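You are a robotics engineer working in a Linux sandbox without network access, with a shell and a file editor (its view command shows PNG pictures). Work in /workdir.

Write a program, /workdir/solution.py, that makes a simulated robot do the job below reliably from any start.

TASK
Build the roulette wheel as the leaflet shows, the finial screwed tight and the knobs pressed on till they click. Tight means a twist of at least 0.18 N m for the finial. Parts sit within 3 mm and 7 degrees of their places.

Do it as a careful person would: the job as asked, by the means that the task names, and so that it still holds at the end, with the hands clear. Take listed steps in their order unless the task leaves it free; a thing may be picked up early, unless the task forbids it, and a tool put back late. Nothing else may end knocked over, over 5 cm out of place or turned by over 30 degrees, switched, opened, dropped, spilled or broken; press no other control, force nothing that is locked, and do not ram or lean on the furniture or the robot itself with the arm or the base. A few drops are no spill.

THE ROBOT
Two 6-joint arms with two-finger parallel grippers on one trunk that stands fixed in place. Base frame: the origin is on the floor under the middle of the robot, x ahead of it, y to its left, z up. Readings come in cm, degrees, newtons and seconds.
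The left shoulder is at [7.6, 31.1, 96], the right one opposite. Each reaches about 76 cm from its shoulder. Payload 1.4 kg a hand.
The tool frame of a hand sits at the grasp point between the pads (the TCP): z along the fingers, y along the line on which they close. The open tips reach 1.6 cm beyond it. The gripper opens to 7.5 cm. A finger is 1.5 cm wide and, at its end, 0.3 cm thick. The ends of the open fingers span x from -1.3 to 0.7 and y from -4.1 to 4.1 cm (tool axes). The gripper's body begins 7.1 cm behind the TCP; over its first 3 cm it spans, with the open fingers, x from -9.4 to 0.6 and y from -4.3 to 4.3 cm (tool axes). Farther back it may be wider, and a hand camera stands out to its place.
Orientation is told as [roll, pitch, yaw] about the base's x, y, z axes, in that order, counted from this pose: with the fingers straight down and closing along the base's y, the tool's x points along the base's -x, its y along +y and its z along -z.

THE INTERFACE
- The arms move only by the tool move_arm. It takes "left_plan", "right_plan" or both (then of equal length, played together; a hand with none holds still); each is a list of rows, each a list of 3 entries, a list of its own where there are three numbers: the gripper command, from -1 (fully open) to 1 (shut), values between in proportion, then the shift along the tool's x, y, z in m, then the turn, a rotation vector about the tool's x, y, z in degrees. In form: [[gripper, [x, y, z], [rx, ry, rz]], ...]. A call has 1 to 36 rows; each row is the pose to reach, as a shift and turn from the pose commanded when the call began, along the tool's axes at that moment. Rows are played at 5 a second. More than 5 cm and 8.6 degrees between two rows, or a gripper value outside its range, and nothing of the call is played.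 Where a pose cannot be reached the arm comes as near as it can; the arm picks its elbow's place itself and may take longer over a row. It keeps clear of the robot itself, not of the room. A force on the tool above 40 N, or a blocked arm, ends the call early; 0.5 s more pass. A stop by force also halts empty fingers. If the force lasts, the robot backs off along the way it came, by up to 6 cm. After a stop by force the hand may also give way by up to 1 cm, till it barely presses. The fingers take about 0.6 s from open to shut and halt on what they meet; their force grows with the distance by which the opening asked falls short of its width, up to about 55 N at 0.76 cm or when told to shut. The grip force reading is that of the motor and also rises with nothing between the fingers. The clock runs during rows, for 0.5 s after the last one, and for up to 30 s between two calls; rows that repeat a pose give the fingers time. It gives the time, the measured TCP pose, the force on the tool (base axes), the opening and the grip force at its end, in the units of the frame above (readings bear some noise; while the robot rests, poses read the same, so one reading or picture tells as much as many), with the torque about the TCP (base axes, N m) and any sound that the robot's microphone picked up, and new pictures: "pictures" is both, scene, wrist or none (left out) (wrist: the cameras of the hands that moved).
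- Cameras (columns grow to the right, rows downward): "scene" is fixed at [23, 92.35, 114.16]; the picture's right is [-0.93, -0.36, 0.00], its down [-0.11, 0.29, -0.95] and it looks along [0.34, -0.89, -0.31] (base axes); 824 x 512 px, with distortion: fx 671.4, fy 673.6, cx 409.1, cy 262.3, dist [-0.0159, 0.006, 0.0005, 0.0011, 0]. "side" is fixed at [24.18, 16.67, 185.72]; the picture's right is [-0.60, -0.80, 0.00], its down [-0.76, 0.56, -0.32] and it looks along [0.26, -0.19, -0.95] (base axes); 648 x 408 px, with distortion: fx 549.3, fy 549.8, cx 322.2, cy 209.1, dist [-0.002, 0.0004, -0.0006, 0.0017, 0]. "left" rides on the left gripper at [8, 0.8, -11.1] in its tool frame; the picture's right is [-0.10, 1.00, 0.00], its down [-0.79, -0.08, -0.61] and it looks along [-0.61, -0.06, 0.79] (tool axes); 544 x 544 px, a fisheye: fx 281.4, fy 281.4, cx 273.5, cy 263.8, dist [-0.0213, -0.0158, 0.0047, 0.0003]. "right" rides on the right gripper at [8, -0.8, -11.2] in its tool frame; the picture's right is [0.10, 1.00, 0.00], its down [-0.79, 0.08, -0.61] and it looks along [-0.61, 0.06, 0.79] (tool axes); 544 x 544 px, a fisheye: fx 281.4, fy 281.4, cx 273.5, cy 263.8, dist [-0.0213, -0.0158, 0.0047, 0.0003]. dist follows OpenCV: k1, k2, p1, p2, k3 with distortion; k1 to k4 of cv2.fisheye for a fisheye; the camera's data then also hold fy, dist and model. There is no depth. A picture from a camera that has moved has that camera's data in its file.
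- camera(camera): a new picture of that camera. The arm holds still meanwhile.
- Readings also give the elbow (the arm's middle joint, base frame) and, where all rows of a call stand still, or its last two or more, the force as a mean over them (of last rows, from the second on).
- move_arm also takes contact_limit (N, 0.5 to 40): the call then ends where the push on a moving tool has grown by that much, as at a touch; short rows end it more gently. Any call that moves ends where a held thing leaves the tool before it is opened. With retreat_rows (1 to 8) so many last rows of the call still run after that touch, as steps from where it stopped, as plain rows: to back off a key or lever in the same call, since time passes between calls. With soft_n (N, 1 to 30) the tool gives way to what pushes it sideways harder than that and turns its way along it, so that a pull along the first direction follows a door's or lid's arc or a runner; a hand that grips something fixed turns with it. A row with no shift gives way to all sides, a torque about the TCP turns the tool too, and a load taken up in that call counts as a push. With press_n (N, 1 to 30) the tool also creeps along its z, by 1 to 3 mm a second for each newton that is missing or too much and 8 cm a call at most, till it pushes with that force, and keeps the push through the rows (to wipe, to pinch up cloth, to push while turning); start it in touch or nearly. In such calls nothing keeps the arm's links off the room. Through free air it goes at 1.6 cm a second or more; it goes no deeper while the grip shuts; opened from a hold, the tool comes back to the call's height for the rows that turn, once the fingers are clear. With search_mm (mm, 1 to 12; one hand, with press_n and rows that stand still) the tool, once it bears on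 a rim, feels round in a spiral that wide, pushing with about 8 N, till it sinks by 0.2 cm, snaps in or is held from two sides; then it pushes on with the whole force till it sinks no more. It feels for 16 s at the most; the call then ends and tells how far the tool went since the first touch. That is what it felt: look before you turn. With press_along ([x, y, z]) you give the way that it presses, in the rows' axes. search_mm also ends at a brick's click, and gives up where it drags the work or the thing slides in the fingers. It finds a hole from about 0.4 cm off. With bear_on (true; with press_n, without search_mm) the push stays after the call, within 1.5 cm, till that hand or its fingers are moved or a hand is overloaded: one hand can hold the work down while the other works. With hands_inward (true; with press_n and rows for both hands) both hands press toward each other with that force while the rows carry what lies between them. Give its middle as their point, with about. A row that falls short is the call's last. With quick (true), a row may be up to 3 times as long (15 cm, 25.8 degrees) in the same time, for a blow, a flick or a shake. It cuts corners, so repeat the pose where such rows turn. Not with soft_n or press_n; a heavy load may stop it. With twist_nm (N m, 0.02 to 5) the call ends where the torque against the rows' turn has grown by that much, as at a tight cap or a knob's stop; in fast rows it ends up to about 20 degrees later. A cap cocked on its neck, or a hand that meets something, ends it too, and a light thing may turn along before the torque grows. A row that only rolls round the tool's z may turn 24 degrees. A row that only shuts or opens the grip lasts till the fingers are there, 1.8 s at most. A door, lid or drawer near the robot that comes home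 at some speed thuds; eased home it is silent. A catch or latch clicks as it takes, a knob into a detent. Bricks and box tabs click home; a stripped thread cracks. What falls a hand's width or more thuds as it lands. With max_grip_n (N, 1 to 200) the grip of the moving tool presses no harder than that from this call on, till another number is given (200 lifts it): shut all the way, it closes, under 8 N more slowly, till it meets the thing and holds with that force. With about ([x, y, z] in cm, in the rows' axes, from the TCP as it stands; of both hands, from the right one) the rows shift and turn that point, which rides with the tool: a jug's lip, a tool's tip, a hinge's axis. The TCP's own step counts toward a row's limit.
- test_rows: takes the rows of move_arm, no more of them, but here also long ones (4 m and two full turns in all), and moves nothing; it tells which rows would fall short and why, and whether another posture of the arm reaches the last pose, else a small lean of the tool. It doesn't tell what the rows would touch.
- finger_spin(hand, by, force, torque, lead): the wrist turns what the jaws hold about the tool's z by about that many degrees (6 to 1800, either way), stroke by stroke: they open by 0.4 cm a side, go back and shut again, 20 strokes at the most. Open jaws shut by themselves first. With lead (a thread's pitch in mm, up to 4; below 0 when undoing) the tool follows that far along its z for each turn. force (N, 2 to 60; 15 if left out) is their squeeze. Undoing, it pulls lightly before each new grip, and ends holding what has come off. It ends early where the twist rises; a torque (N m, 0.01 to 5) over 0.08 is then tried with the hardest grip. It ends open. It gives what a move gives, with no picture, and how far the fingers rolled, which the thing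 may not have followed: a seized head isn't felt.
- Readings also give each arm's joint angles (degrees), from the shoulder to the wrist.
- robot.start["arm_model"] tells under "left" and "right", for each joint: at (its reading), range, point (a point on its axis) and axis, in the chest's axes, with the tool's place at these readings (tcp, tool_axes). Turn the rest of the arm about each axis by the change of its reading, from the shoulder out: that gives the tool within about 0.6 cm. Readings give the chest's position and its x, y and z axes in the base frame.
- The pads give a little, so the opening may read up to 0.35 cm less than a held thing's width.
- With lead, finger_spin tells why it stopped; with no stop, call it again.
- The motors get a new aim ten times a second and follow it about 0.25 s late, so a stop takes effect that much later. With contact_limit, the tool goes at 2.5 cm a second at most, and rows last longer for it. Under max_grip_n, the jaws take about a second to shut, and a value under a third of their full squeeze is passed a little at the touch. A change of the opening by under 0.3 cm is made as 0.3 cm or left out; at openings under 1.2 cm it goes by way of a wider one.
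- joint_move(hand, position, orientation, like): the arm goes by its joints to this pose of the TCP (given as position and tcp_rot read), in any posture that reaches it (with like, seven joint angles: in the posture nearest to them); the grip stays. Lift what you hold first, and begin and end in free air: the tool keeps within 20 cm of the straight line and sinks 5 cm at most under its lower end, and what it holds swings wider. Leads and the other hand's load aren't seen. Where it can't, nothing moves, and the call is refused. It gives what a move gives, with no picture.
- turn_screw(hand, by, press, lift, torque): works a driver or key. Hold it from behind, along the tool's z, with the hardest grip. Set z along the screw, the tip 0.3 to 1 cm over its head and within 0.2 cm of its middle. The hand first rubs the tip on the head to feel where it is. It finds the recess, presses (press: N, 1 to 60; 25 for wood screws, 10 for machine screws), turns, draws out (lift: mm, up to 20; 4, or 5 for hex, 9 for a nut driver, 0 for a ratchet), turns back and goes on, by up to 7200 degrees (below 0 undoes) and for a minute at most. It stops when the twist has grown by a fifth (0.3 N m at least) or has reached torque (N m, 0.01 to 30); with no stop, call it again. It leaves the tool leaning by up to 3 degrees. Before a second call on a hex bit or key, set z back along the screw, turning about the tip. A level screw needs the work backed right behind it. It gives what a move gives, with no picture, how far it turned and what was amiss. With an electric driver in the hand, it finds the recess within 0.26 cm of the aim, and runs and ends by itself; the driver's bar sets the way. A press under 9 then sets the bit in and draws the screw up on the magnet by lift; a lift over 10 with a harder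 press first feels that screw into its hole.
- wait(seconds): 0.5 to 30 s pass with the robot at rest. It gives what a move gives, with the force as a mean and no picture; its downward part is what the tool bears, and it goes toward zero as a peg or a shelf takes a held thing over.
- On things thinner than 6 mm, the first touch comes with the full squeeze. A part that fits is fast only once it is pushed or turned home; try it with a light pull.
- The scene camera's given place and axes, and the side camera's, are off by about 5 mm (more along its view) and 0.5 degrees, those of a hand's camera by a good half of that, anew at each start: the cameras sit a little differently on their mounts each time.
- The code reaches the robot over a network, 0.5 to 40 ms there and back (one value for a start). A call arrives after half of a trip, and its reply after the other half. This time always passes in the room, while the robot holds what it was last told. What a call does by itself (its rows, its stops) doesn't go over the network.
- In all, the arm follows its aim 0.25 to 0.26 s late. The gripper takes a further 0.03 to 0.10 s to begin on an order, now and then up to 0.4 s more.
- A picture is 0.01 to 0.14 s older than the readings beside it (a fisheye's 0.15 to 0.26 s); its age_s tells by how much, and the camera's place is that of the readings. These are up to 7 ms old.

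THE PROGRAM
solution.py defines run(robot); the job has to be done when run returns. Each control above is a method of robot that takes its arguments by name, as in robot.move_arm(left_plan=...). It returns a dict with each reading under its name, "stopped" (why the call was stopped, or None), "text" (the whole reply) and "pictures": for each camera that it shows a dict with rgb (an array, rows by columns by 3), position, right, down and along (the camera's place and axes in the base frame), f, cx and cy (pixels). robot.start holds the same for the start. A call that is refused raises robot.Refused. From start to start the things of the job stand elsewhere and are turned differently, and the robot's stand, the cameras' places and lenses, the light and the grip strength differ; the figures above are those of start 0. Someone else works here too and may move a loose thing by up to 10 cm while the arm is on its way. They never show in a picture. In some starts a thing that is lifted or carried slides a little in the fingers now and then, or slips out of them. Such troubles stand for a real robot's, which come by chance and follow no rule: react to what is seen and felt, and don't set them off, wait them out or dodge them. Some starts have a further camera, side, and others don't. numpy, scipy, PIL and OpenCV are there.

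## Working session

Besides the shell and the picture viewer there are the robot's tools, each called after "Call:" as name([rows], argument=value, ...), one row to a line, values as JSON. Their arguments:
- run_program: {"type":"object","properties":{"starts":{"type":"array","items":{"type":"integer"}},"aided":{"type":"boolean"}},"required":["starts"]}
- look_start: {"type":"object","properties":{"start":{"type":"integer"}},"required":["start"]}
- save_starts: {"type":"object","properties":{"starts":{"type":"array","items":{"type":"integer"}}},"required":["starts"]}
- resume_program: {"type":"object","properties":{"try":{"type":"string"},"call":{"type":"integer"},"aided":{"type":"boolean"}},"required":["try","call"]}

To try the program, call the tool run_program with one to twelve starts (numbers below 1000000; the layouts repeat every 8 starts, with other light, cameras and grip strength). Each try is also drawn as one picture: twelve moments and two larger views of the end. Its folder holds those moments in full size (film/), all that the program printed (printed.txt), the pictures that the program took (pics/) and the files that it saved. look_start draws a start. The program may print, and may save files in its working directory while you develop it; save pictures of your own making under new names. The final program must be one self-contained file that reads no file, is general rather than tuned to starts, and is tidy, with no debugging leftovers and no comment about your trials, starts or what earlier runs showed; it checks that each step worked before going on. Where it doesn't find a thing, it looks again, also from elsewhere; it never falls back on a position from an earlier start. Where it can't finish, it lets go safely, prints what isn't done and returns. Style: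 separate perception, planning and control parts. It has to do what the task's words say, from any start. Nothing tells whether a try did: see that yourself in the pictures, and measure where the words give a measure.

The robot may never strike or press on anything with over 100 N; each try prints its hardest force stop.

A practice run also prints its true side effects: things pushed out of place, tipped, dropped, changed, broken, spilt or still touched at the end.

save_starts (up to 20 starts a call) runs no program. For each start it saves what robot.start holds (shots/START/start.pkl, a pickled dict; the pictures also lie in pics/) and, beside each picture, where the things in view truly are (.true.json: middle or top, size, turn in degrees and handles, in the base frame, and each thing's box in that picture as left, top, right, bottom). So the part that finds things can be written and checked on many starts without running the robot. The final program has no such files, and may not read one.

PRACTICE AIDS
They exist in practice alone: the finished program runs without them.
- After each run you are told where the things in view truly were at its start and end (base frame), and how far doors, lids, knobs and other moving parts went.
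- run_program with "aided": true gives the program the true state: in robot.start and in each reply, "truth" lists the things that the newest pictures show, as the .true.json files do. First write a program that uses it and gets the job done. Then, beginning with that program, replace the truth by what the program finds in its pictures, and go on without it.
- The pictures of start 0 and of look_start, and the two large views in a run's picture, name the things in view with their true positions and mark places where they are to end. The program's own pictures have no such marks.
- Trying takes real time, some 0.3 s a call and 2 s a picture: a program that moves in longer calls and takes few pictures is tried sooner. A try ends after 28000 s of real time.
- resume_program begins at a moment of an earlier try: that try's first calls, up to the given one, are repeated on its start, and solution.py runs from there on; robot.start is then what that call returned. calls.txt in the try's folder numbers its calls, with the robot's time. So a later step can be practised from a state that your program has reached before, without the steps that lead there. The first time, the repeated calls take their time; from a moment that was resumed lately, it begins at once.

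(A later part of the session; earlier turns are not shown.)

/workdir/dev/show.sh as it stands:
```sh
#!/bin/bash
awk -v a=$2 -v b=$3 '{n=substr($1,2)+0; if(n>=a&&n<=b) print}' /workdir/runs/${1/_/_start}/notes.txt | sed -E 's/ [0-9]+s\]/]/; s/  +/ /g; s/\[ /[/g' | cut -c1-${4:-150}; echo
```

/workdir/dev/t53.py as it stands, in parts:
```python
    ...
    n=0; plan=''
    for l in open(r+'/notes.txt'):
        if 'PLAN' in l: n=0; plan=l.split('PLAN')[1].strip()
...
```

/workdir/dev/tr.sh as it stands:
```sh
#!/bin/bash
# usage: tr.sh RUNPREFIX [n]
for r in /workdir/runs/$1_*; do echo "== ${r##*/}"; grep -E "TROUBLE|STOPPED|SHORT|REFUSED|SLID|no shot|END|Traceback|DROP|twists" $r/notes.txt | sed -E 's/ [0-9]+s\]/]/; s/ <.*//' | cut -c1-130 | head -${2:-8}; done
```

```bash
cd /workdir; dev/tr.sh 063 12; dev/show.sh 063_269 585 670 170
```

```text
== 063_start264
[605] TROUBLE a place cannot be got at route:1705
[642] twists 0.04 [0.   0.09 0.11 0.15 0.22 0.28 0.35 0.35]
[762] TROUBLE the knob is not where it was look:2650
[887] END
== 063_start265
[138] TROUBLE the deflector does not go into its seat seat:2757
[612] twists 0.06 [0.   0.06 0.15 0.19 0.18 0.27 0.32 0.26 0.23 0.24 0.25]
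[622] twists 0.06 [0.   0.19 0.2  0.34 0.38]
[830] END
== 063_start266
[525] twists 0.05 [0.   0.03 0.12 0.15 0.16 0.2  0.27 0.3  0.32]
[666] END
== 063_start267
[520] twists 0.04 [0.   0.04 0.09 0.14 0.15 0.16 0.16 0.12 0.17 0.21 0.24]
[530] twists 0.04 [0.   0.18 0.28 0.3  0.3  0.35]
[662] END
== 063_start268
[318] SLID 0.91 0.90 [ 0.27  0.04  0.03  0.03  0.49 -0.06]
[334] TROUBLE the turret is not where it was look:2650
[612] twists 0.05 [0.   0.05 0.1  0.11 0.11 0.21 0.23 0.2  0.23 0.29 0.33]
[620] twists 0.05 [0.   0.25 0.35 0.39]
[794] END
== 063_start269
[271] TROUBLE the bearing is not where it was look:2650
[561] twists 0.06 [0.   0.04 0.14 0.13 0.19 0.17 0.21 0.26 0.19 0.21 0.26]
[569] twists 0.06 [0.   0.26 0.3  0.34]
[598] SLID 0.86 0.50 [ 0.38  0.07 -0.48 -0.06  4.33  0.01]
[622] TROUBLE the knob does not go into its seat seat:2757
[627] SLID 0.93 0.47 [ -0.35  -0.07   0.26  -0.53 -13.54   0.06]
[642] TROUBLE a knob does not click on click_on:2806
[647] TROUBLE the cross is not where it was look:2650
[674] TROUBLE the bowl is nowhere to be seen seek_bowl:2552
[812] END
== 063_start270
[95] TROUBLE the deflector does not seem to sit in its seat confirm:2826
[272] SLID 0.86 0.78 [-0.24  0.01 -0.16 -0.37  0.39 -0.44]
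[558] twists 0.05 [0.   0.05 0.08 0.15 0.2  0.11 0.18 0.21 0.23 0.26 0.3 ]
[566] twists 0.05 [0.   0.23 0.34 0.33]
[767] END
== 063_start271
[286] TROUBLE the bearing is not where it was look:2650
[333] TROUBLE the bearing does not go into its seat seat:2757
[589] twists 0.05 [0.   0.04 0.1  0.14 0.17 0.22 0.21 0.3  0.29 0.23 0.28]
[597] twists 0.05 [0.   0.29 0.33 0.32]
[723] TROUBLE a knob does not click on click_on:2806
[743] TROUBLE a knob does not click on click_on:2806
[764] END
[586] see knob 0.98 1.00 [-0. -0.08 0.13 0.05 0.05 0.01]
[590] see knob 0.94 1.00 [-0.02 0.02 0.01 -0. -0.06 -0.01]
[591] closed knob 1.39 [-0.02 -0.09 -0.03]
[593] held 0.96 0.46 [-0.04 -0.01 0.03 0.08 -0.67 -0.01]
[596] held 0.90 0.44 [-0.01 0.01 0. -0.23 0.08 0.04]
[596] see cross 0.86 0.72 [-0.04 -0.07 0.02 -0.1 0. 0.09]
[598] held 0.71 0.45 [-0.01 0.01 0.02 0.2 -0.43 -0.03]
[598] SLID 0.86 0.50 [0.38 0.07 -0.48 -0.06 4.33 0.01]
[598] see cross 0.88 0.67 [0.03 -0.01 0. -0.09 -0.11 0.11]
[601] enter knob 1.02 [-0.13 0.15] 1
[602] enter knob 1.08 [-0.03 0.12] 0
[604] held 0.87 0.52 [-0.01 -0.03 0.04 -0.54 -0.83 0.13]
[604] see cross 0.87 0.67 [0.01 0.02 -0.05 0.09 0.09 -1.11]
[606] enter knob 1.02 [-0.14 0.16] 1
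[607] enter knob 1.09 [-0.01 0.07] 0
[609] held 0.85 0.51 [-0.06 -0.07 0.09 -0.52 -1.5 0.12]
[609] see cross 0.86 0.67 [0.03 -0.03 0.01 -0.03 -0.15 -0.94]
[611] enter knob 0.97 [-0.07 0.12] 1
[612] enter knob 0.68 [-0.16 -0.05] 0
[614] held 0.80 0.51 [-0.1 -0.14 0.1 -0.32 -2.43 0.07]
[614] see cross 0.87 0.66 [0.01 0.02 0.01 -0.1 0.07 -0.48]
[616] enter knob 1.01 [-0.05 0.18] 1
[617] enter knob 1.04 [0. 0.03] 0
[619] held 0.78 0.53 [0.09 -0.06 0. -0.14 1.01 0.04]
[619] see cross 0.86 0.64 [-0.01 -0.07 0.02 0.01 0.05 -0.48]
[621] enter knob 1.02 [-0.05 0.15] 1
[622] enter knob 1.10 [0.06 0.12] 0
[622] TROUBLE the knob does not go into its seat seat:2757 <put:2721 <attempt:3062 <fetch:3057 <advance:3039
[627] held 0.72 0.57 [-0.04 -0.01 -0.08 0.43 0.93 -0.11]
[627] SLID 0.93 0.47 [-0.35 -0.07 0.26 -0.53 -13.54 0.06]
[627] see cross 0.79 0.79 [-0.01 0.07 0.09 0.07 -0.16 -1.24]
[629] held 0.97 0.46 [0.01 -0.01 -0.01 -0.16 0.26 0. ]
[629] see cross 0.87 0.74 [0.05 -0.01 0.03 0.08 0.01 0.06]
[631] enter knob 0.34 [-0.04 -0.04] 1
[632] entered knob 0.14 [0.11 -0.02] 1
[633] press 3 49.87 [0.06 0.08 0.08 0.16 -0.17 -0.07] 
[634] press 6 49.87 [0.3 0.26 -0.08 -0.94 1.22 0.12] 
[635] press 9 49.87 [0.48 0.41 -0.16 -3.13 3.21 0.27] 
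[636] press 13 49.87 [0.51 0.35 -0.22 -3.12 3.32 0.07] 
[637] press 16 49.87 [0.52 0.36 -0.27 -3.12 3.22 0.07] 
[638] press 19 49.87 [0.52 0.32 -0.29 -3.12 3.22 0.07] 
[639] press 22 49.87 [0.54 0.3 -0.34 -3.12 3.32 -0.03] 
[640] press 25 49.87 [0.54 0.31 -0.38 -3.12 3.02 -0.03] 
[642] TROUBLE a knob does not click on click_on:2806 <seat:2759 <put:2721 <attempt:3062 <finish_carry:3076
[647] held 0.85 0.46 [0.02 -0.01 -0.03 -0.01 0.64 -0. ]
[647] see cross 0.62 0.83 [0.17 0.25 -0.02 0.23 -0.78 1.14]
[647] TROUBLE the cross is not where it was look:2650 <seat:2748 <put:2721 <attempt:3062 <finish_carry:3076
```

```bash
cd /workdir; for d in runs/04[6-9]_* runs/05* runs/06*; do [ -f $d/notes.txt ] && grep -B1 -H "SLID" $d/notes.txt | sed "s#runs/##; s#/notes.txt##" | grep -v '^--' | paste - - | cut -c1-220; done | head -80
```

```text
046_start143-[636 943s] held 0.73 0.42 [-0.02 -0.02  0.09 -0.3  -0.85  0.05]	046_start143:[636 943s] SLID 0.93 0.49 [ 0.3  -0.03 -0.51  0.1   1.34 -0.02]
046_start143-[649 985s] held 0.67 0.41 [-0.01 -0.05  0.1  -0.03 -1.52  0.01]	046_start143:[649 985s] SLID 0.87 0.44 [-0.26  0.01  0.63  0.18  5.08 -0.04]
046_start145-[436 620s] held 0.72 0.63 [ 0.12  0.04 -0.16 -0.06  1.62 -0.15]	046_start145:[436 620s] SLID 0.89 0.71 [0.3  0.01 0.52 0.45 1.92 0.12]
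046_start147-[376 498s] held 0.97 0.64 [ 0.15  0.01 -0.18 -0.12  0.4  -0.12]	046_start147:[376 498s] SLID 0.97 0.64 [ 0.15  0.01 -0.18 -0.12  0.4  -0.12]
049_start140-[344 16s] held 0.64 0.96 [ 0.06  0.11 -0.25 -0.16  2.22  0.59]	049_start140:[344 16s] SLID 0.64 0.96 [ 0.06  0.11 -0.25 -0.16  2.22  0.59]
051_start148-[393 720s] held 0.87 0.81 [ 0.23 -0.01  0.01 -0.52  0.78 -0.09]	051_start148:[393 720s] SLID 0.87 0.81 [ 0.23 -0.01  0.01 -0.52  0.78 -0.09]
051_start149-[279 523s] held 0.92 0.89 [ 0.21  0.01 -0.01 -0.71 -1.12  0.05]	051_start149:[279 523s] SLID 0.92 0.89 [ 0.21  0.01 -0.01 -0.71 -1.12  0.05]
051_start150-[487 823s] held 0.84 0.71 [0.19 0.03 0.41 0.48 1.29 0.49]	051_start150:[487 823s] SLID 0.84 0.71 [0.19 0.03 0.41 0.48 1.29 0.49]
051_start153-[754 1379s] held 0.49 0.63 [-0.1   0.02 -0.06  0.06  0.46  0.02]	051_start153:[754 1379s] SLID 0.98 0.73 [ 0.52 -0.01  0.32  0.21  0.47  0.08]
057_start227-[203 380s] held 0.69 1.00 [-0.19  0.09 -0.02  1.33  0.25  0.1 ]	057_start227:[203 380s] SLID 0.69 1.00 [-0.19  0.09 -0.02  1.33  0.25  0.1 ]
057_start227-[210 388s] held 0.60 0.82 [ 0.08  0.18  0.07 -1.4   1.51 -0.08]	057_start227:[210 389s] SLID 0.60 0.82 [ 0.08  0.18  0.07 -1.4   1.51 -0.08]
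057_start227-[212 393s] held 0.75 0.79 [0.16 0.14 0.11 0.47 1.26 0.02]	057_start227:[212 393s] SLID 0.75 0.79 [0.16 0.14 0.11 0.47 1.26 0.02]
061_start249-[309 480s] held 0.88 0.89 [-0.12 -0.02  0.21  0.27  1.16  0.04]	061_start249:[309 480s] SLID 0.88 0.89 [-0.12 -0.02  0.21  0.27  1.16  0.04]
061_start254-[753 1178s] held 0.98 0.53 [ 0.21  0.    0.11  0.16 -0.4   0.05]	061_start254:[753 1178s] SLID 0.98 0.53 [ 0.21  0.    0.11  0.16 -0.4   0.05]
061_start255-[286 412s] held 0.85 0.87 [-0.1  -0.    0.24  0.38  0.1   0.07]	061_start255:[286 412s] SLID 0.85 0.87 [-0.1  -0.    0.24  0.38  0.1   0.07]
062_start256-[317 364s] held 0.92 0.82 [-0.16  0.01  0.14 -0.22 -0.76  0.06]	062_start256:[317 364s] SLID 0.92 0.82 [-0.16  0.01  0.14 -0.22 -0.76  0.06]
062_start259-[316 364s] held 0.76 0.89 [ 0.12  0.05 -0.21 -0.04  1.64  0.06]	062_start259:[316 364s] SLID 0.76 0.89 [ 0.12  0.05 -0.21 -0.04  1.64  0.06]
063_start268-[318 406s] held 0.91 0.90 [ 0.27  0.04  0.03  0.03  0.49 -0.06]	063_start268:[318 406s] SLID 0.91 0.90 [ 0.27  0.04  0.03  0.03  0.49 -0.06]
063_start269-[598 793s] held 0.71 0.45 [-0.01  0.01  0.02  0.2  -0.43 -0.03]	063_start269:[598 793s] SLID 0.86 0.50 [ 0.38  0.07 -0.48 -0.06  4.33  0.01]
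063_start269-[627 865s] held 0.72 0.57 [-0.04 -0.01 -0.08  0.43  0.93 -0.11]	063_start269:[627 865s] SLID 0.93 0.47 [ -0.35  -0.07   0.26  -0.53 -13.54   0.06]
063_start270-[272 358s] held 0.86 0.78 [-0.24  0.01 -0.16 -0.37  0.39 -0.44]	063_start270:[272 358s] SLID 0.86 0.78 [-0.24  0.01 -0.16 -0.37  0.39 -0.44]
```

```bash
cd /workdir; dev/show.sh 063_271 690 770 170; echo; dev/show.sh 063_271 305 350 170
```

```text
[694] PLAN knob right 0.0 lean 10 yaws 68 -1 [26.25 -3.45] [37. -30.41 85.06]
[697] see knob 0.97 1.00 [0.15 0.44 -0.14 0.02 0.03 0. ]
[699] see knob 0.96 1.00 [-0.01 0.05 0.07 0.06 0.1 0.02]
[701] see knob 0.96 1.00 [0.01 0.06 0. -0.04 0.02 0.01]
[702] closed knob 1.36 [0.04 -0.13 -0.03]
[704] held 0.97 0.47 [0.02 0.04 -0.03 0.14 1.07 -0.03]
[707] held 0.95 0.47 [0.01 0.02 -0.03 0.08 1.06 -0.02]
[707] see cross 0.88 0.49 [-0.06 0.09 0.09 -0.01 0.01 0.16]
[709] held 0.86 0.45 [0.01 0.02 -0.03 -0.02 0.84 0. ]
[709] see cross 0.89 0.46 [0.03 0.07 0. 0.07 0. 0.11]
[711] enter knob 0.39 [0.01 0.01] 1
[712] enter knob 0.31 [0.16 0.01] 1
[713] enter knob 0.33 [0.17 -0. ] 0
[713] entered knob 0.33 [0.17 -0. ] 0
[714] press 3 36.98 [0.07 0.06 0.24 0.13 -0.35 0.09] 
[715] press 6 36.98 [0.45 0.1 0.11 -0.43 1.64 0.19] 
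[716] press 9 36.98 [0.54 0.15 0.07 -1.48 4.32 0.04] 
[717] press 13 36.98 [0.51 0.22 0.01 -1.58 4.42 0.12] 
[718] press 16 36.98 [0.5 0.2 -0.01 -1.68 4.42 0.11] 
[719] press 19 36.98 [0.53 0.21 -0.05 -1.67 4.72 0.11] 
[720] press 22 36.98 [0.49 0.14 -0.11 -1.57 4.72 0.03] 
[721] press 25 36.98 [0.31 0.21 -0.26 -1.67 5.12 0.12] 
[723] TROUBLE a knob does not click on click_on:2806 <seat:2759 <put:2721 <attempt:3062 <fetch:3057
[728] held 0.96 0.47 [0.02 0.03 -0.04 0.01 0.95 -0. ]
[728] see cross 0.85 0.58 [-0.17 -0.19 0.29 -0.11 0.37 1.73]
[730] held 0.89 0.41 [0. 0.02 -0.04 -0.01 -0.05 0. ]
[730] see cross 0.83 0.48 [-0.01 0.02 0.01 -0.05 0.4 0.04]
[732] enter knob 0.35 [-0.03 -0.05] 1
[733] entered knob 0.11 [0.12 0.01] 1
[734] press 3 38.59 [0.02 0.05 0.08 0.07 0.13 -0.08] 
[735] press 6 38.59 [0.41 0.14 -0.08 -0.43 1.54 0.11] 
[736] press 9 38.59 [0.55 0.27 -0.14 -1.77 4.35 0.14] 
[737] press 13 38.59 [0.56 0.2 -0.18 -1.76 4.35 0.04] 
[738] press 16 38.59 [0.58 0.19 -0.22 -1.75 4.66 0.06] 
[739] press 19 38.59 [0.54 0.2 -0.25 -1.72 4.57 0.06] 
[740] press 22 38.59 [0.53 0.2 -0.29 -1.75 4.66 0.06] 
[741] press 25 38.59 [0.39 0.25 -0.44 -1.63 5. -0.01] 
[743] TROUBLE a knob does not click on click_on:2806 <seat:2759 <put:2721 <attempt:3062 <finish_carry:3076
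[748] held 0.96 0.49 [0.01 0.04 -0.05 0.15 0.59 -0.03]
[748] see cross 0.89 0.50 [0.33 0.01 -0.69 0.31 0.14 -0.14]
[750] held 0.93 0.45 [0.04 0. -0.09 -0.05 1.18 0.01]
[750] see cross 0.89 0.44 [0.03 -0.01 0.04 0.12 0.1 0.05]
[752] enter knob 0.39 [-0.01 -0.07] 1
[753] entered knob 0.11 [0.09 -0.02] 1
[754] press 3 36.14 [0.03 0.07 0.08 0.15 0. -0.06] 
[755] press 6 36.14 [0.4 0.17 -0.09 -0.26 1.78 0.09] 
[756] press 9 36.14 [0.57 0.21 -0.21 -1.53 4.18 0.11] 
[757] press 13 36.14 [0.57 0.23 -0.25 -1.57 4.4 0.2 ] 
[758] HEARD snap
[758] press 16 36.14 [0.54 0.25 -0.35 -1.52 4.59 0.11] snap
[764] END


[309] stray bearing [19.43 -17.35 74.61] 4 0.91 [19.69 -17.47 74.62] 1.37 [0.9 0.9 0.91 0.9 0.55 0.52 0.55 0.55]
[309] PLAN bearing right 6.4 lean -25 yaws 42 -4 [19.69 -17.47] [32.8 -31.85 75.56]
[312] see bearing 0.96 1.00 [-0.05 0.01 0.05 0.09 0.02 -0. ]
[314] see bearing 0.93 1.00 [0.09 0.04 -0.02 0.29 -0.12 0.06]
[316] see bearing 0.94 1.00 [-0.02 0.07 0. 0.29 -0.17 -0.11]
[317] closed bearing 3.07 [0.05 -0.09 0.05]
[319] held 0.91 0.92 [-0.04 0.02 0.03 -0.31 -2.13 -0.16]
[322] held 0.95 0.92 [-0.05 0.02 0.05 -0.57 -2.16 -0.28]
[322] see bowl 0.85 0.68 [0.06 -0.18 0.16 0.05 0.15 -0.09]
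[324] held 0.94 0.92 [-0.03 0.02 0.03 -0.53 -1.88 -0.26]
[324] see bowl 0.85 0.68 [0.01 0.05 -0.01 -0.02 0.04 0.08]
[326] enter bearing 2.86 [-0.01 -0.04] 5
[327] enter bearing 1.18 [0.12 -0.02] 5
[328] enter bearing 1.07 [-0.04 0.03] 5
[329] enter bearing 1.09 [0.01 0.02] 4
[330] enter bearing 1.09 [-0.01 -0.02] 3
[331] enter bearing 1.17 [0.03 -0.05] 2
[332] enter bearing 1.09 [0.01 0.05] 1
[333] enter bearing 0.99 [0.01 -0.03] 0
[333] TROUBLE the bearing does not go into its seat seat:2757 <put:2721 <attempt:3062 <fetch:3057 <advance:3039
[338] held 0.94 0.92 [-0.05 0.02 0.05 -0.47 -2.42 -0.23]
[338] see bowl 0.86 0.71 [-0.01 -0.07 0.04 -0.01 0.22 -0.04]
[340] held 0.93 0.92 [-0.05 0.03 0.05 -0.6 -2.04 -0.29]
[340] see bowl 0.84 0.70 [0.03 0.03 -0.02 -0.06 -0.01 0.05]
[342] enter bearing 2.87 [-0.01 -0.01] 5
[343] enter bearing 1.07 [0.11 -0.01] 5
[344] entered bearing 0.20 [0. 0.02] 5
[348] see bowl 0.82 0.65 [0.04 -0.06 -0.02 -0.08 0.04 -0.04]
[348] confirm bearing 0.95 0.87 [0.03 0.02 -0.07 -0.33 -0.18 0. ]
[348] PLAN rotor right 0.0 lean 10 yaws -39 -4 [41.95 -59.06] [32.9 -32.02 76.74]
```

```bash
cd /workdir; dev/show.sh 063_264 585 612 220; echo; dev/show.sh 063_270 80 110 200; echo; dev/show.sh 063_265 115 150 200
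```

```text
[589] stroke 0.05 2.40 [-0.12 -0.18 -0.23 -0.43 -0.25 0.47]
[597] see rotor 0.93 0.79 [-0.18 0.28 -0.06 0.03 0.09 0. ]
[602] braking 9.35 [-0.36 -0.17 -0.83 -0.73 0.89 -0.01]
[605] TROUBLE a place cannot be got at route:1705 <travel:2453 <surround:2844 <twist_home:2927 <tighten:2914
[610] see rotor 0.94 0.62 [-0.04 0.19 0.05 0.24 -0.18 -0. ]


[81] held 0.90 0.71 [-0.03 0.01 -0.01 -0.1 -0.03 0.22]
[84] held 0.86 0.73 [-0.01 0.02 -0. -0.15 0.43 -0.32]
[84] see bowl 0.86 0.39 [-0.02 0.15 -0.03 -0.01 0.53 0.19]
[86] held 0.85 0.73 [-0.01 0.03 -0. -0.25 0.51 -0.17]
[86] see bowl 0.78 0.37 [-0.02 0.01 -0.07 0.08 0.13 0.21]
[90] enter deflector 0.48 [-0.01 0.17] 3
[91] entered deflector 0.12 [-0. 0.11] 3
[95] see bowl 0.72 0.39 [0.01 -0.02 -0.03 0.12 -0. 0.07]
[95] confirm deflector 0.80 1.00 [-0.02 0.06 -0.2 -9.77 -1.9 2.92]
[95] TROUBLE the deflector does not seem to sit in its seat confirm:2826 <seat:2766 <put:2721 <attempt:3062 <fetch:3057
[107] home deflector 0.90 [-0. -0.06 0.07 -0.34 1.02 -0.8 ]
[107] PLAN deflector right 5.1 lean 45 yaws -53 2 [62.89 -30.41] [57.69 5.55 77.44]


[115] enter deflector 0.91 [0.05 -0.11] 1
[116] enter deflector 0.73 [0.62 0.11] 0
[121] held 0.87 0.77 [-0.01 0.01 0.01 -0.05 0.35 -0.47]
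[121] see bowl 0.64 0.37 [0.08 0.08 0.14 0.09 -0.36 -0.27]
[123] enter deflector 1.05 [0.07 0.12] 3
[124] enter deflector 0.90 [0.03 -0.07] 2
[125] enter deflector 0.89 [0.41 0.07] 1
[126] enter deflector 0.81 [0.57 -0.29] 0
[128] held 0.80 0.77 [0. 0.02 0.02 -0.22 1.48 -0.11]
[128] see bowl 0.65 0.38 [0.08 -0.05 0.01 -0.04 -0.02 -0.05]
[135] enter deflector 1.19 [0.17 0.21] 3
[136] enter deflector 0.86 [-0.12 -0.27] 2
[137] enter deflector 0.62 [0.55 0.03] 1
[138] enter deflector 0.89 [0.41 -0.19] 0
[138] TROUBLE the deflector does not go into its seat seat:2757 <put:2721 <attempt:3062 <fetch:3057 <advance:3039
[143] held 0.77 0.73 [-0.05 0.03 -0.03 -0.02 -0.62 -0.69]
[143] see bowl 0.73 0.68 [-0.02 -0.07 -0.05 0.09 0.47 -0.12]
[145] held 0.94 0.74 [-0.01 0.01 0. 0.09 1.21 0.31]
[145] see bowl 0.71 0.64 [-0.03 -0.07 -0.02 -0.12 0.09 -0.09]
[148] enter deflector 0.83 [0.05 0. ] 3
[149] enter deflector 0.75 [0.22 0.03] 2
[150] enter deflector 0.65 [0.11 0.2 ] 1
```

```bash
cd /workdir; grep -l "Stopped" runs/04[6-9]*/printed.txt runs/05*/printed.txt runs/06*/printed.txt | while read f; do echo $f; grep Stopped $f | cut -c1-200; done; ls runs/046_start14*/ | head -30
```

```text
runs/046_start140/printed.txt
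Stopped, as the rotor is where no arm can take it from. Not done: rotor, turret, cross, finial, knob, knob, knob, knob, tightening the finial.
runs/048_start140/printed.txt
Stopped, as the practice is over. Not done: cross, finial, knob, knob, knob, knob, tightening the finial.
runs/049_start140/printed.txt
Stopped, as the practice is over. Not done: turret, cross, finial, knob, knob, knob, knob, tightening the finial.
runs/050_start147/printed.txt
Stopped, as the practice is over. Not done: knob, knob, knob, knob.
runs/051_start152/printed.txt
Stopped, as the knob is where no arm can take it from. Not done: knob.
runs/056_start208/printed.txt
Stopped, as the practice is over. Not done: bearing, rotor, turret, cross, finial, knob, knob, knob, knob, tightening the finial.
runs/056_start209/printed.txt
Stopped, as the practice is over. Not done: bearing, rotor, turret, cross, finial, knob, knob, knob, knob, tightening the finial.
runs/056_start210/printed.txt
Stopped, as the practice is over. Not done: bearing, rotor, turret, cross, finial, knob, knob, knob, knob, tightening the finial.
runs/056_start212/printed.txt
Stopped, as the practice is over. Not done: bearing, rotor, turret, cross, finial, knob, knob, knob, knob, tightening the finial.
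runs/058_start241/printed.txt
Stopped, as the knob is nowhere to be seen. Not done: knob.
runs/046_start140/:
calls.txt
ck_119.pkl
ck_142.pkl
ck_164.pkl
ck_187.pkl
ck_212.pkl
ck_237.pkl
ck_249.pkl
ck_271.pkl
ck_294.pkl
ck_297.pkl
ck_331.pkl
ck_364.pkl
ck_397.pkl
ck_430.pkl
ck_463.pkl
ck_496.pkl
ck_529.pkl
ck_562.pkl
ck_595.pkl
ck_71.pkl
ck_95.pkl
film
film.png
log.pkl
notes.txt
pics
printed.txt
quiet.txt
```

```bash
cd /workdir; cat src/50_space.py src/52_grasps.py
```

```text
# ======================================================================================
# Planning
# ======================================================================================

def arc_between(model, start, end):
    """Poses from start to end round an arm's base; a load that is upright at both ends stays so."""
    base = model.base

    def polar(pose):
        out = pose[:3, 3] - base
        swing = heading(out - pose[:3, :3] @ HAND_OFFSET)
        yaw = swing + wrapped(hand_yaw(pose) - swing)
        return np.array([heading(out), length(out[:2]), out[2], yaw]), rot_z(-yaw) @ pose[:3, :3]

    (first, first_axes), (last, last_axes) = polar(start), polar(end)
    tipping, change = rotation_vector(last_axes @ first_axes.T), last - first
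    travel = length([change[0] * max(first[1], last[1]), change[1], change[2]])
    count = 1 + int(max(travel / 1.5, math.hypot(change[3], length(tipping)) / (6 * DEG)))
    poses = []
    for part in np.arange(1, count + 1) / count:
        swing, out, up, yaw = first + part * change
        poses.append(frame(base + out * direction(swing) + up * UP, rot_z(yaw) @ rotation(part * tipping) @ first_axes))
    return poses


def sweep_between(model, start, end):
    """Poses from start to end with all joints turning evenly."""
    first, last = model.joints(start), model.joints(end)
    if first is None or last is None:
        return line_between(start, end)
    count = 1 + int(np.abs((last - first) / (2, 2, 2, 3, 3, 6)).max() / DEG)
    return [model.hand(joints) for joints in np.linspace(first, last, count + 1)[1:-1]] + [end]


def line_between(start, end, pace=1.0, turn=5 * DEG):
    step = step_between(start, end)
    count = 1 + int(max(length(step[:3]) / pace, length(step[3:]) / turn))
    return [nudged(start, step * k / count) for k in range(1, count)] + [end]


def spiral(centre, first, last):
    """Level poses that go twice round a centre, from one radius to another, and come back to it."""
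    radii = np.r_[first / 2, np.linspace(first, last, 26), last / 2, 0, 0]
    return [shifted(centre, radius * direction(k * 28 * DEG)) for k, radius in enumerate(radii)]


def placed_balls(pose, gap):
    balls = hand_balls(round(gap, 1))
    return np.c_[carry(pose, balls[:, :3]), balls[:, 3]]


def body_balls(model, joints, gap):
    """The hand and the forearm where they truly are."""
    return np.vstack([placed_balls(model.hand(joints), gap), arm_balls(model.base, joints)])


def reckoned_balls(model, joints):
    """The hand and the forearm where the robot, in keeping clear of itself, takes them to be."""
    return np.vstack([placed_balls(tool_pose(model.base, joints), OPEN), arm_balls(model.base, joints)])


def reckoned_room(model, joints):
    """How much nearer to its plate and its shoulder the robot would let a hand be aimed."""
    reading = tool_pose(model.base, joints)
    return min(plate_gap(reading) - 1, ball_gap(placed_balls(reading, OPEN), upper_arm_balls(model.base, joints)))


def ball_gap(first, second):
    return (np.linalg.norm(first[:, None, :3] - second[:, :3], axis=2) - first[:, 3:] - second[:, 3]).min()


class Space:
    """What one arm has to keep clear of: the table, the things, the robot and, on a route, the other arm.

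    It may come close to the things that go with the one that it works on, and touch those in without.
    """

    def __init__(self, world, arm, working_on=None, without=(), floor=0.0, margin=0.5):
        self.arm, self.model = arm, arm.model
        self.table = min(world.height, working_on.root.underside) if working_on else world.height
        self.floor = self.table + floor
        work = working_on.root if working_on else None
        self.obstacles = [(thing.kind.shape, thing.pose, -0.08 if thing.root is work else margin)
                          for thing in world.things if thing not in without]
        self.other_arm, self.other_shoulder = None, upper_arm_balls(arm.other.model.base, np.zeros(6))

    def joints(self, pose, reserve=0.0):
        """The joint angles for a pose, if they keep a reserve from their limits."""
        joints = self.model.joints(pose)
        if joints is None or (joints < JOINT_LOW + reserve * np.array([1, 1, 3, 1, 1, 1])).any():
            return None
        return joints if (joints <= JOINT_HIGH - reserve).all() else None

    def rooms(self, pose, gap, grip=None, reserve=0.0):
        """The clearances, with the hand at a pose, from things, from the robot and from the floor that it keeps to."""
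        joints = self.joints(pose, reserve)
        if joints is None:
            return np.full(3, -np.inf)
        balls = body_balls(self.model, joints, gap)
        load = carry(pose @ grip.pose, grip.kind.shape.corners) if grip else np.zeros((0, 3))
        centres, radii = np.vstack([balls[:, :3], load]), np.r_[balls[:, 3], np.zeros(len(load))]
        lowest = (centres[:, 2] - radii).min()
        least = min(3.0, lowest - self.table)
        for shape, place, margin in self.obstacles:
            if length(place[:3, 3] - pose[:3, 3]) < shape.extent + 22:
                local = localise(place, centres)
                near = np.linalg.norm(local, axis=1) - radii < shape.extent + least + margin
                if near.any():
                    least = min(least, (shape.distance(local[near]) - radii[near]).min() - margin)
        if self.other_arm is not None:
            least = min(least, ball_gap(balls[balls[:, 3] > 0.3], self.other_arm) - 1)
        robot = min((PLATE.distance(centres) - radii).min(), plate_gap(tool_pose(self.model.base, joints)) - 0.5)
        if pose[0, 3] < 36:
            shoulders = np.vstack([upper_arm_balls(self.model.base, joints), self.other_shoulder])
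            robot = min(robot, ball_gap(balls[:len(hand_balls(OPEN))], shoulders))
        return np.array([least, robot, lowest - self.floor])

    def room(self, pose, gap, grip=None, reserve=0.0):
        return self.rooms(pose, gap, grip, reserve).min()

    def highest(self, pose, rise):
        """A pose raised by as much of a rise as the joints allow, kept off the plate and within the arm's stretch."""
        inward = direction(heading(self.model.base - pose[:3, 3]))
        for height in np.arange(rise, 0.5, -0.25):
            for shift in [*np.outer(np.arange(0, 1.2 * height, 0.2), AHEAD), 0.3 * height * inward]:
                moved = shifted(pose, height * UP + shift)
                joints = self.joints(moved, 1.5 * DEG)
                if joints is not None and plate_gap(tool_pose(self.model.base, joints)) > 0.5 + 0.1 * height:
                    return moved
        return raised(pose, min(rise, 0.5))

    def roomiest(self, pose, gap, grip):
        """The pose, one short step from a given one, that has the most room and play in the joints."""
        steps = itertools.product((-2.5, 0, 2.5), (-2.5, 0, 2.5), (0, 2), *[(-5 * DEG, 0, 5 * DEG)] * 2, [0])
        return max((nudged(pose, np.array(step)) for step in steps),
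                   key=lambda near: sum(np.clip(self.room(near, gap, grip, play * DEG), -9, 3) for play in (0, 3, 6)))

    def route(self, start, end, gap, grip=None):
        """A way that rises, swings over and comes down, high enough to pass over small things."""
        other = self.arm.other
        self.other_arm = body_balls(other.model, other.joints, other.gap)
        reserve = 0.0 if self.joints(start) is not None else -3 * DEG
        ends = [(start, np.nan_to_num(self.rooms(start, gap, grip, reserve), neginf=0)),
                (end, self.rooms(end, gap, grip))]
        if (ends[1][1] < (-0.6, -0.2, -np.inf)).any():
            raise Trouble("a place cannot be got at")

        def free(path, wanted):
            """Near an end that is itself tight, a way may be about as tight."""
            return all((self.rooms(pose, gap, grip, reserve) >= np.min(
                [[wanted] * 3] + [rooms - 0.25 + 0.25 * apart(pose, tight) for tight, rooms in ends], axis=0)).all()
                for pose in path[::-1])

        def high(pose):
            return (pose @ grip.pose)[2, 3] > self.floor + 4.4 if grip else pose[2, 3] > self.floor + 8.5

        for wanted, any_height in ((1.5, apart(start, end) < 4), (1.5, True), (0.8, True), (0.3, True)):
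            ups, downs = ([next((path for path in self.climbs(pose, rise)
                                 if (any_height or high(path[-1])) and free(path[1:], wanted)), None)
                           for rise in (0, 2, 4, 7, 11, 16)] for pose in (start, end))
            pairs = [(up, down) for up in ups for down in downs if up and down]
            pairs.sort(key=lambda pair: pair[0][-1][2, 3] + pair[1][-1][2, 3])
            for between, (up, down) in itertools.product((arc_between, sweep_between), pairs):
                over = between(self.model, up[-1], down[-1])
                if free(over[::5], wanted) and free(over, wanted):
                    return up[1:] + over + down[-2::-1]
        raise Trouble("there is no free way for the arm")

    def climbs(self, pose, rise):
        """Ways up from a pose: straight, or drawing in or leaning out where the wrist has no more play."""
        if not rise:
            yield [pose]
            return
        out, first = direction(heading(pose[:3, 3] - self.model.base)), self.highest(pose, min(rise, 2))
        for shift, lean in ((0 * out, 0), (-3 * out, 0), (3 * out, 0), (3 * AHEAD, 0),
                            (0 * out, 10), (-6 * out, 10), (0 * out, 22)):
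            top = nudged(pose, np.r_[rise * UP + shift, lean * DEG * np.cross(out, UP)])
            yield [pose] + line_between(pose, first) + line_between(first, top)
# ---- how to hold a part, and by which arm ----------------------------------------------

LEANS = np.array([10, 5, 15, 0, 20, 25, -5, 30, -10, 35, -15, 40, -20, 45, -25, 50, -30, 53, -34, 55, -38]) * DEG
STEEP_LEANS = np.array([60, 65, 70, 74, 77, 80]) * DEG
FALLEN_LEANS = np.arange(-142, 143, 7.5) * DEG
FAIR_COST, KNOB_PUSH, RIGHTS_ITSELF = 6.0, 20.0, 20 * DEG
ALIKE = np.repeat([1.5, 14 * DEG], 3)


def grasp_pose(kind, place, yaw, lean):
    """The hand round a part that stands upright at a place."""
    along = 0.3 * np.clip(lean / (30 * DEG), -1, 1)
    axes = hand_axes(yaw, lean)
    height = kind.tip_height + (FINGER_FRONT - abs(along)) * abs(math.sin(lean))
    return frame(place[:3, 3] + height * UP - axes @ (along, 0, FINGER_TIP), axes)


def lean_cost(lean):
    return (abs(lean - 10 * DEG) / (20 * DEG)) ** 1.5


def finger_room(pose, thing):
    """How far a thing is from the fingers of a hand at a pose, and from coming between them."""
    return SHUT_FINGERS.distance(localise(pose, carry(thing.pose, thing.kind.shape.corners))).min()


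@dataclass(eq=False)
class Hold:
    """The pose of a hand in the axes of a part that it grips across some width."""
    pose: np.ndarray
    width: float

    @property
    def opening(self):
        return self.width + 1.4

    def turned(self, angle):
        return Hold(upright((0, 0, 0), angle) @ self.pose, self.width)


@lru_cache(maxsize=None)
def usual_holds(kind):
    """Holds round an upright part; a rotor that is far off is taken from the side, high on its spindle."""
    poses = [grasp_pose(kind, np.eye(4), 0, lean) for lean in LEANS]
    poses += [grasp_pose(kind, frame(2.3 * UP), 0, lean) for lean in STEEP_LEANS if kind is A_ROTOR]
    return [Hold(pose, kind.width) for pose in poses]


@lru_cache(maxsize=None)
def fallen_holds(kind):
    """Holds round the waist of a part that lies on its side; a deflector may also be taken by its ends."""
    ways = [(0, kind.width)] + [(90 * DEG, np.ptp(DEFLECTOR.corners[:, 0]))] * (kind is A_DEFLECTOR)
    holds = []
    for (yaw, width), lean in itertools.product(ways, FALLEN_LEANS):
        depth = np.clip((kind.width / 2 - 0.12 - FINGER_FRONT * abs(math.cos(lean))) / abs(math.sin(lean)), 0.1, 0.5)
        axes = hand_axes(yaw, lean)
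        holds.append(Hold(frame(kind.waist * UP + (depth - FINGER_TIP) * axes[:, 2], axes), width))
    return holds


@dataclass
class Grasp:
    """How an arm holds a part at one place."""
    arm: "Arm"
    thing: Thing
    hold: Hold
    cost: float = np.inf

    @property
    def pose(self):
        return self.thing.pose @ self.hold.pose


class Reach:
    """One arm's best grasp with each hold, at a part that is to be taken or a place that is to get one."""

    def __init__(self, world, arm, thing, margin=0.5, gone=None):
        self.arm, self.thing, self.kind, self.known = arm, thing, thing.kind, {}
        self.space = Space(world, arm, thing, without=[thing, gone], margin=margin)
        self.present, self.failed_poses = thing in world.things, world.failed_poses
        self.seat, self.finials = not self.present and thing.root is world.bowl, world.fitted(A_FINIAL)

    def __getitem__(self, hold):
        if hold not in self.known:
            grasps = [Grasp(self.arm, self.thing, hold.turned(turn)) for turn in self.turns(hold)]
            for grasp in grasps:
                grasp.cost = self.posture_cost(grasp.pose)
            grasps = sorted((grasp for grasp in grasps if grasp.cost < np.inf), key=lambda grasp: grasp.cost)
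            self.known[hold] = next(filter(self.is_clear, grasps), Grasp(self.arm, self.thing, hold))
        return self.known[hold]

    def turns(self, hold):
        """By how much a hold may be turned about the part's axis."""
        thing = self.thing
        if self.kind is A_DEFLECTOR and (self.present or thing.on or thing.fallen):
            return 0, math.pi
        if thing.fallen:
            yaws = heading(thing.pose[2, :3]) + np.array([0, math.pi])
        elif self.kind is A_CROSS and self.present:
            yaws = np.arange(45, 360, 90) * DEG
        else:
            yaws = heading(localise(thing.pose, 2 * thing.point - self.arm.model.base)) + np.arange(-120, 121, 15) * DEG
        return yaws - hand_yaw(hold.pose)

    def best(self, count=1):
        """The cheapest grasps at an upright part."""
        grasps = []
        for hold in usual_holds(self.kind):
            if len(grasps) < count or lean_cost(hand_lean(hold.pose)) < grasps[count - 1].cost:
                grasps = sorted(grasps + [self[hold]], key=lambda grasp: grasp.cost)
        return [grasp for grasp in grasps[:count] if grasp.cost < np.inf]

    def posture_cost(self, pose):
        model, point = self.arm.model, self.thing.point
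        flattest = -0.4 if self.kind is not A_ROTOR else -0.6 if self.seat else -0.05
        joints = self.space.joints(pose, 3 * DEG) if abs(pose[2, 1]) < 0.4 and pose[2, 2] < flattest else None
        if joints is None or hand_lean(pose) < -39 * DEG:
            return np.inf
        play = np.minimum(joints - JOINT_LOW, JOINT_HIGH - joints) / np.array([10, 10, 35, 8, 15, 15]) / DEG
        cost = lean_cost(hand_lean(pose)) + 0.3 * joints[5] ** 2 + 2 * np.square(np.maximum(0, 1 - play)).sum()
        cost += (max(0, -joints[2] - 30 * DEG) / (20 * DEG)) ** 2
        cost += 3 * behind_plate(model.eye(raised(pose, 3)), point)
        cost += 1.5 * max(0, 1.8 - plate_gap(tool_pose(model.base, joints)))
        cost += 3 * sum(length(step_between(pose, failed) / ALIKE) < 1 for failed in self.failed_poses)
        if self.seat and self.kind is A_KNOB:
            strength = model.strength(pose, point)
            cost += max(0, 28 - strength) / 4 if strength > KNOB_PUSH else np.inf
            cost += max(0, 1 - reckoned_room(model, joints + model.strain(joints, -25 * UP, point)))
            cost += 6 * sum(max(0, 0.7 - finger_room(pose, finial)) for finial in self.finials)
        return cost

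    def is_clear(self, grasp):
        pose, opening = grasp.pose, grasp.hold.opening
        if self.space.room(pose, opening) < 0:
            return False
        above = raised(pose, self.kind.entry + 1) if self.seat else self.space.highest(pose, 2)
        _, aside, _ = localise(pose, above[:3, 3])
        return (above[2, 3] > pose[2, 3] + 1.3 and abs(aside) < 0.35 + 2 * abs(pose[2, 1])
                and self.space.room(above, opening, reserve=2 * DEG) >= 0)


@dataclass
class Carry:
    take: Grasp = None
    put: Grasp = None
    cost: float = np.inf


def cheapest(options, default=Carry()):
    return min((option for option in options if option.cost < np.inf), key=lambda option: option.cost, default=default)


def direct_carry(source, target, holds):
    best = Carry()
    for hold in holds:
        least = 0 if source.thing.fallen else 2 * lean_cost(hand_lean(hold.pose))
        if least < best.cost and source[hold].cost < best.cost:
            best = cheapest([best, Carry(source[hold], target[hold], source[hold].cost + target[hold].cost)])
    return best


def bare_places(world, part, arms, near, count, room_wanted=5.0):
    """Places on the bare table where a part can stand for a while, well within the reach of some arms."""
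    table, kind, radius = world.table, part.kind, part.kind.shape.corners[:, :2].max() + 1.5
    bare = table.top & (table.bare | table.under(BOWL, world.bowl.pose, 2) | table.under(kind.shape, part.pose, 3))
    free = cv2.distanceTransform(bare.astype(np.uint8), cv2.DIST_L2, 3) * table.PACE
    points = table.points[::8, ::8][free[::8, ::8] > radius]
    room = np.min([thing.kind.shape.distance(localise(thing.pose, points + 0.5 * UP))
                   for thing in world.things if thing is not part], axis=0)
    room = np.minimum(room, points[:, 0] - 20) - radius
    points, room = points[room > 0.5], room[room > 0.5]
    costs = sum(np.square(np.linalg.norm(points - arm.model.base, axis=1) - 47) for arm in arms) / 40
    costs += np.linalg.norm(points - near, axis=1) / 20 + np.maximum(0, room_wanted - room)
    chosen = []
    for point in points[np.argsort(costs)]:
        if len(chosen) < count and all(length(point - other) > 5 for other in chosen):
            chosen.append(point)
    return [Thing(kind, upright(point)) for point in chosen]


def staged_carry(world, source, target):
    """The first leg of a carry by way of the table, where the part is gripped anew or changes hands."""
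    takes, arms, best = source.best(4), (source.arm, target.arm), Carry()
    for place in bare_places(world, source.thing, arms, target.thing.point, 5):
        there, again = (Reach(world, arm, place, gone=source.thing) for arm in arms)
        first = cheapest(Carry(take, there[take.hold], take.cost + 0.3 * there[take.hold].cost) for take in takes)
        onward = direct_carry(target, again, usual_holds(source.kind)).cost if first.take else np.inf
        best = cheapest([best, Carry(first.take, first.put, first.cost + onward + 2.5)])
    return best


def plan_carry(world, arms, kind, margin):
    """How to bring a loose, upright part of a kind to a seat, or at least nearer to one."""
    sources = [Reach(world, arm, part, margin) for arm in arms for part in world.loose(kind) if not part.fallen]
    targets = [Reach(world, arm, seat, margin) for arm in arms for seat in world.open_seats(kind)]
    sources, targets = ([reach for reach in group if reach.best()] for group in (sources, targets))
    each = [cheapest(direct_carry(source, target, usual_holds(kind)) for source in sources if source.arm is target.arm)
            for target in targets]
    fair = [item for item in each if item.cost < FAIR_COST]
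    if fair:
        return max(fair, key=lambda item: item.put.cost) if kind is A_DEFLECTOR else cheapest(fair)
    if not sources or not targets or any(source.thing.on for source in sources):
        return cheapest(each)
    source, target = (min(group, key=lambda reach: reach.best()[0].cost) for group in (sources, targets))
    return cheapest(each + [staged_carry(world, source, target)])


def plan_righting(world, arms, part):
    """How to stand a fallen part up, or else lay it down where that can be done."""
    kind, in_two = part.kind, []
    holds = usual_holds(kind) * (tilt_of(part.pose) < 40 * DEG) + fallen_holds(kind) * bool(kind.falls)
    sources = [Reach(world, arm, part, -0.05) for arm in arms]
    sources = [source for source in sources if any(source[hold].cost < np.inf for hold in holds)]

    def on_table(source, tilts, count):
        """Targets on the bare table, turned every way if they are tilted."""
        return [Reach(world, source.arm, Thing(kind, kind.resting(place.point, rot_z(yaw * DEG) @ axes)), gone=part)
                for place in bare_places(world, part, [source.arm], part.point, count, 9.0)
                for axes in tilts for yaw in range(0, 360, 30 if axes[2, 2] < 1 else 360)]

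    def standing(source):
        """A deflector is stood in the tray, if it can be; a round part may be left to tip back onto its base."""
        holes = [Reach(world, source.arm, hole, 0.2) for hole in world.empty_holes() if kind is A_DEFLECTOR]
        tilts = [np.eye(3)] + [rot_x(RIGHTS_ITSELF)] * (kind in SMALL_KINDS)
        return [hole for hole in holes if hole.best()] or on_table(source, tilts, 4)

    targets = {source: standing(source) for source in sources}
    at_once = cheapest(direct_carry(source, target, holds) for source in sources for target in targets[source])
    if at_once.cost < 2.5 * FAIR_COST:
        return at_once
    for source in sources:
        for lying in on_table(source, kind.falls[:1], 4):
            first = direct_carry(source, lying, holds)
            if first.take:
                second = cheapest(direct_carry(lying, target, fallen_holds(kind)) for target in targets[source])
                in_two.append(Carry(first.take, first.put, first.cost + 2 * second.cost))
    return cheapest(in_two, at_once)


def plan_put(world, arm, places):
    """Where an arm can put the part that it holds: the best of some places, or None."""
    hold = Hold(inverse(arm.grip.pose), arm.grip.width)
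    return cheapest((Reach(world, arm, place, 0.2)[hold] for place in places), None)
```

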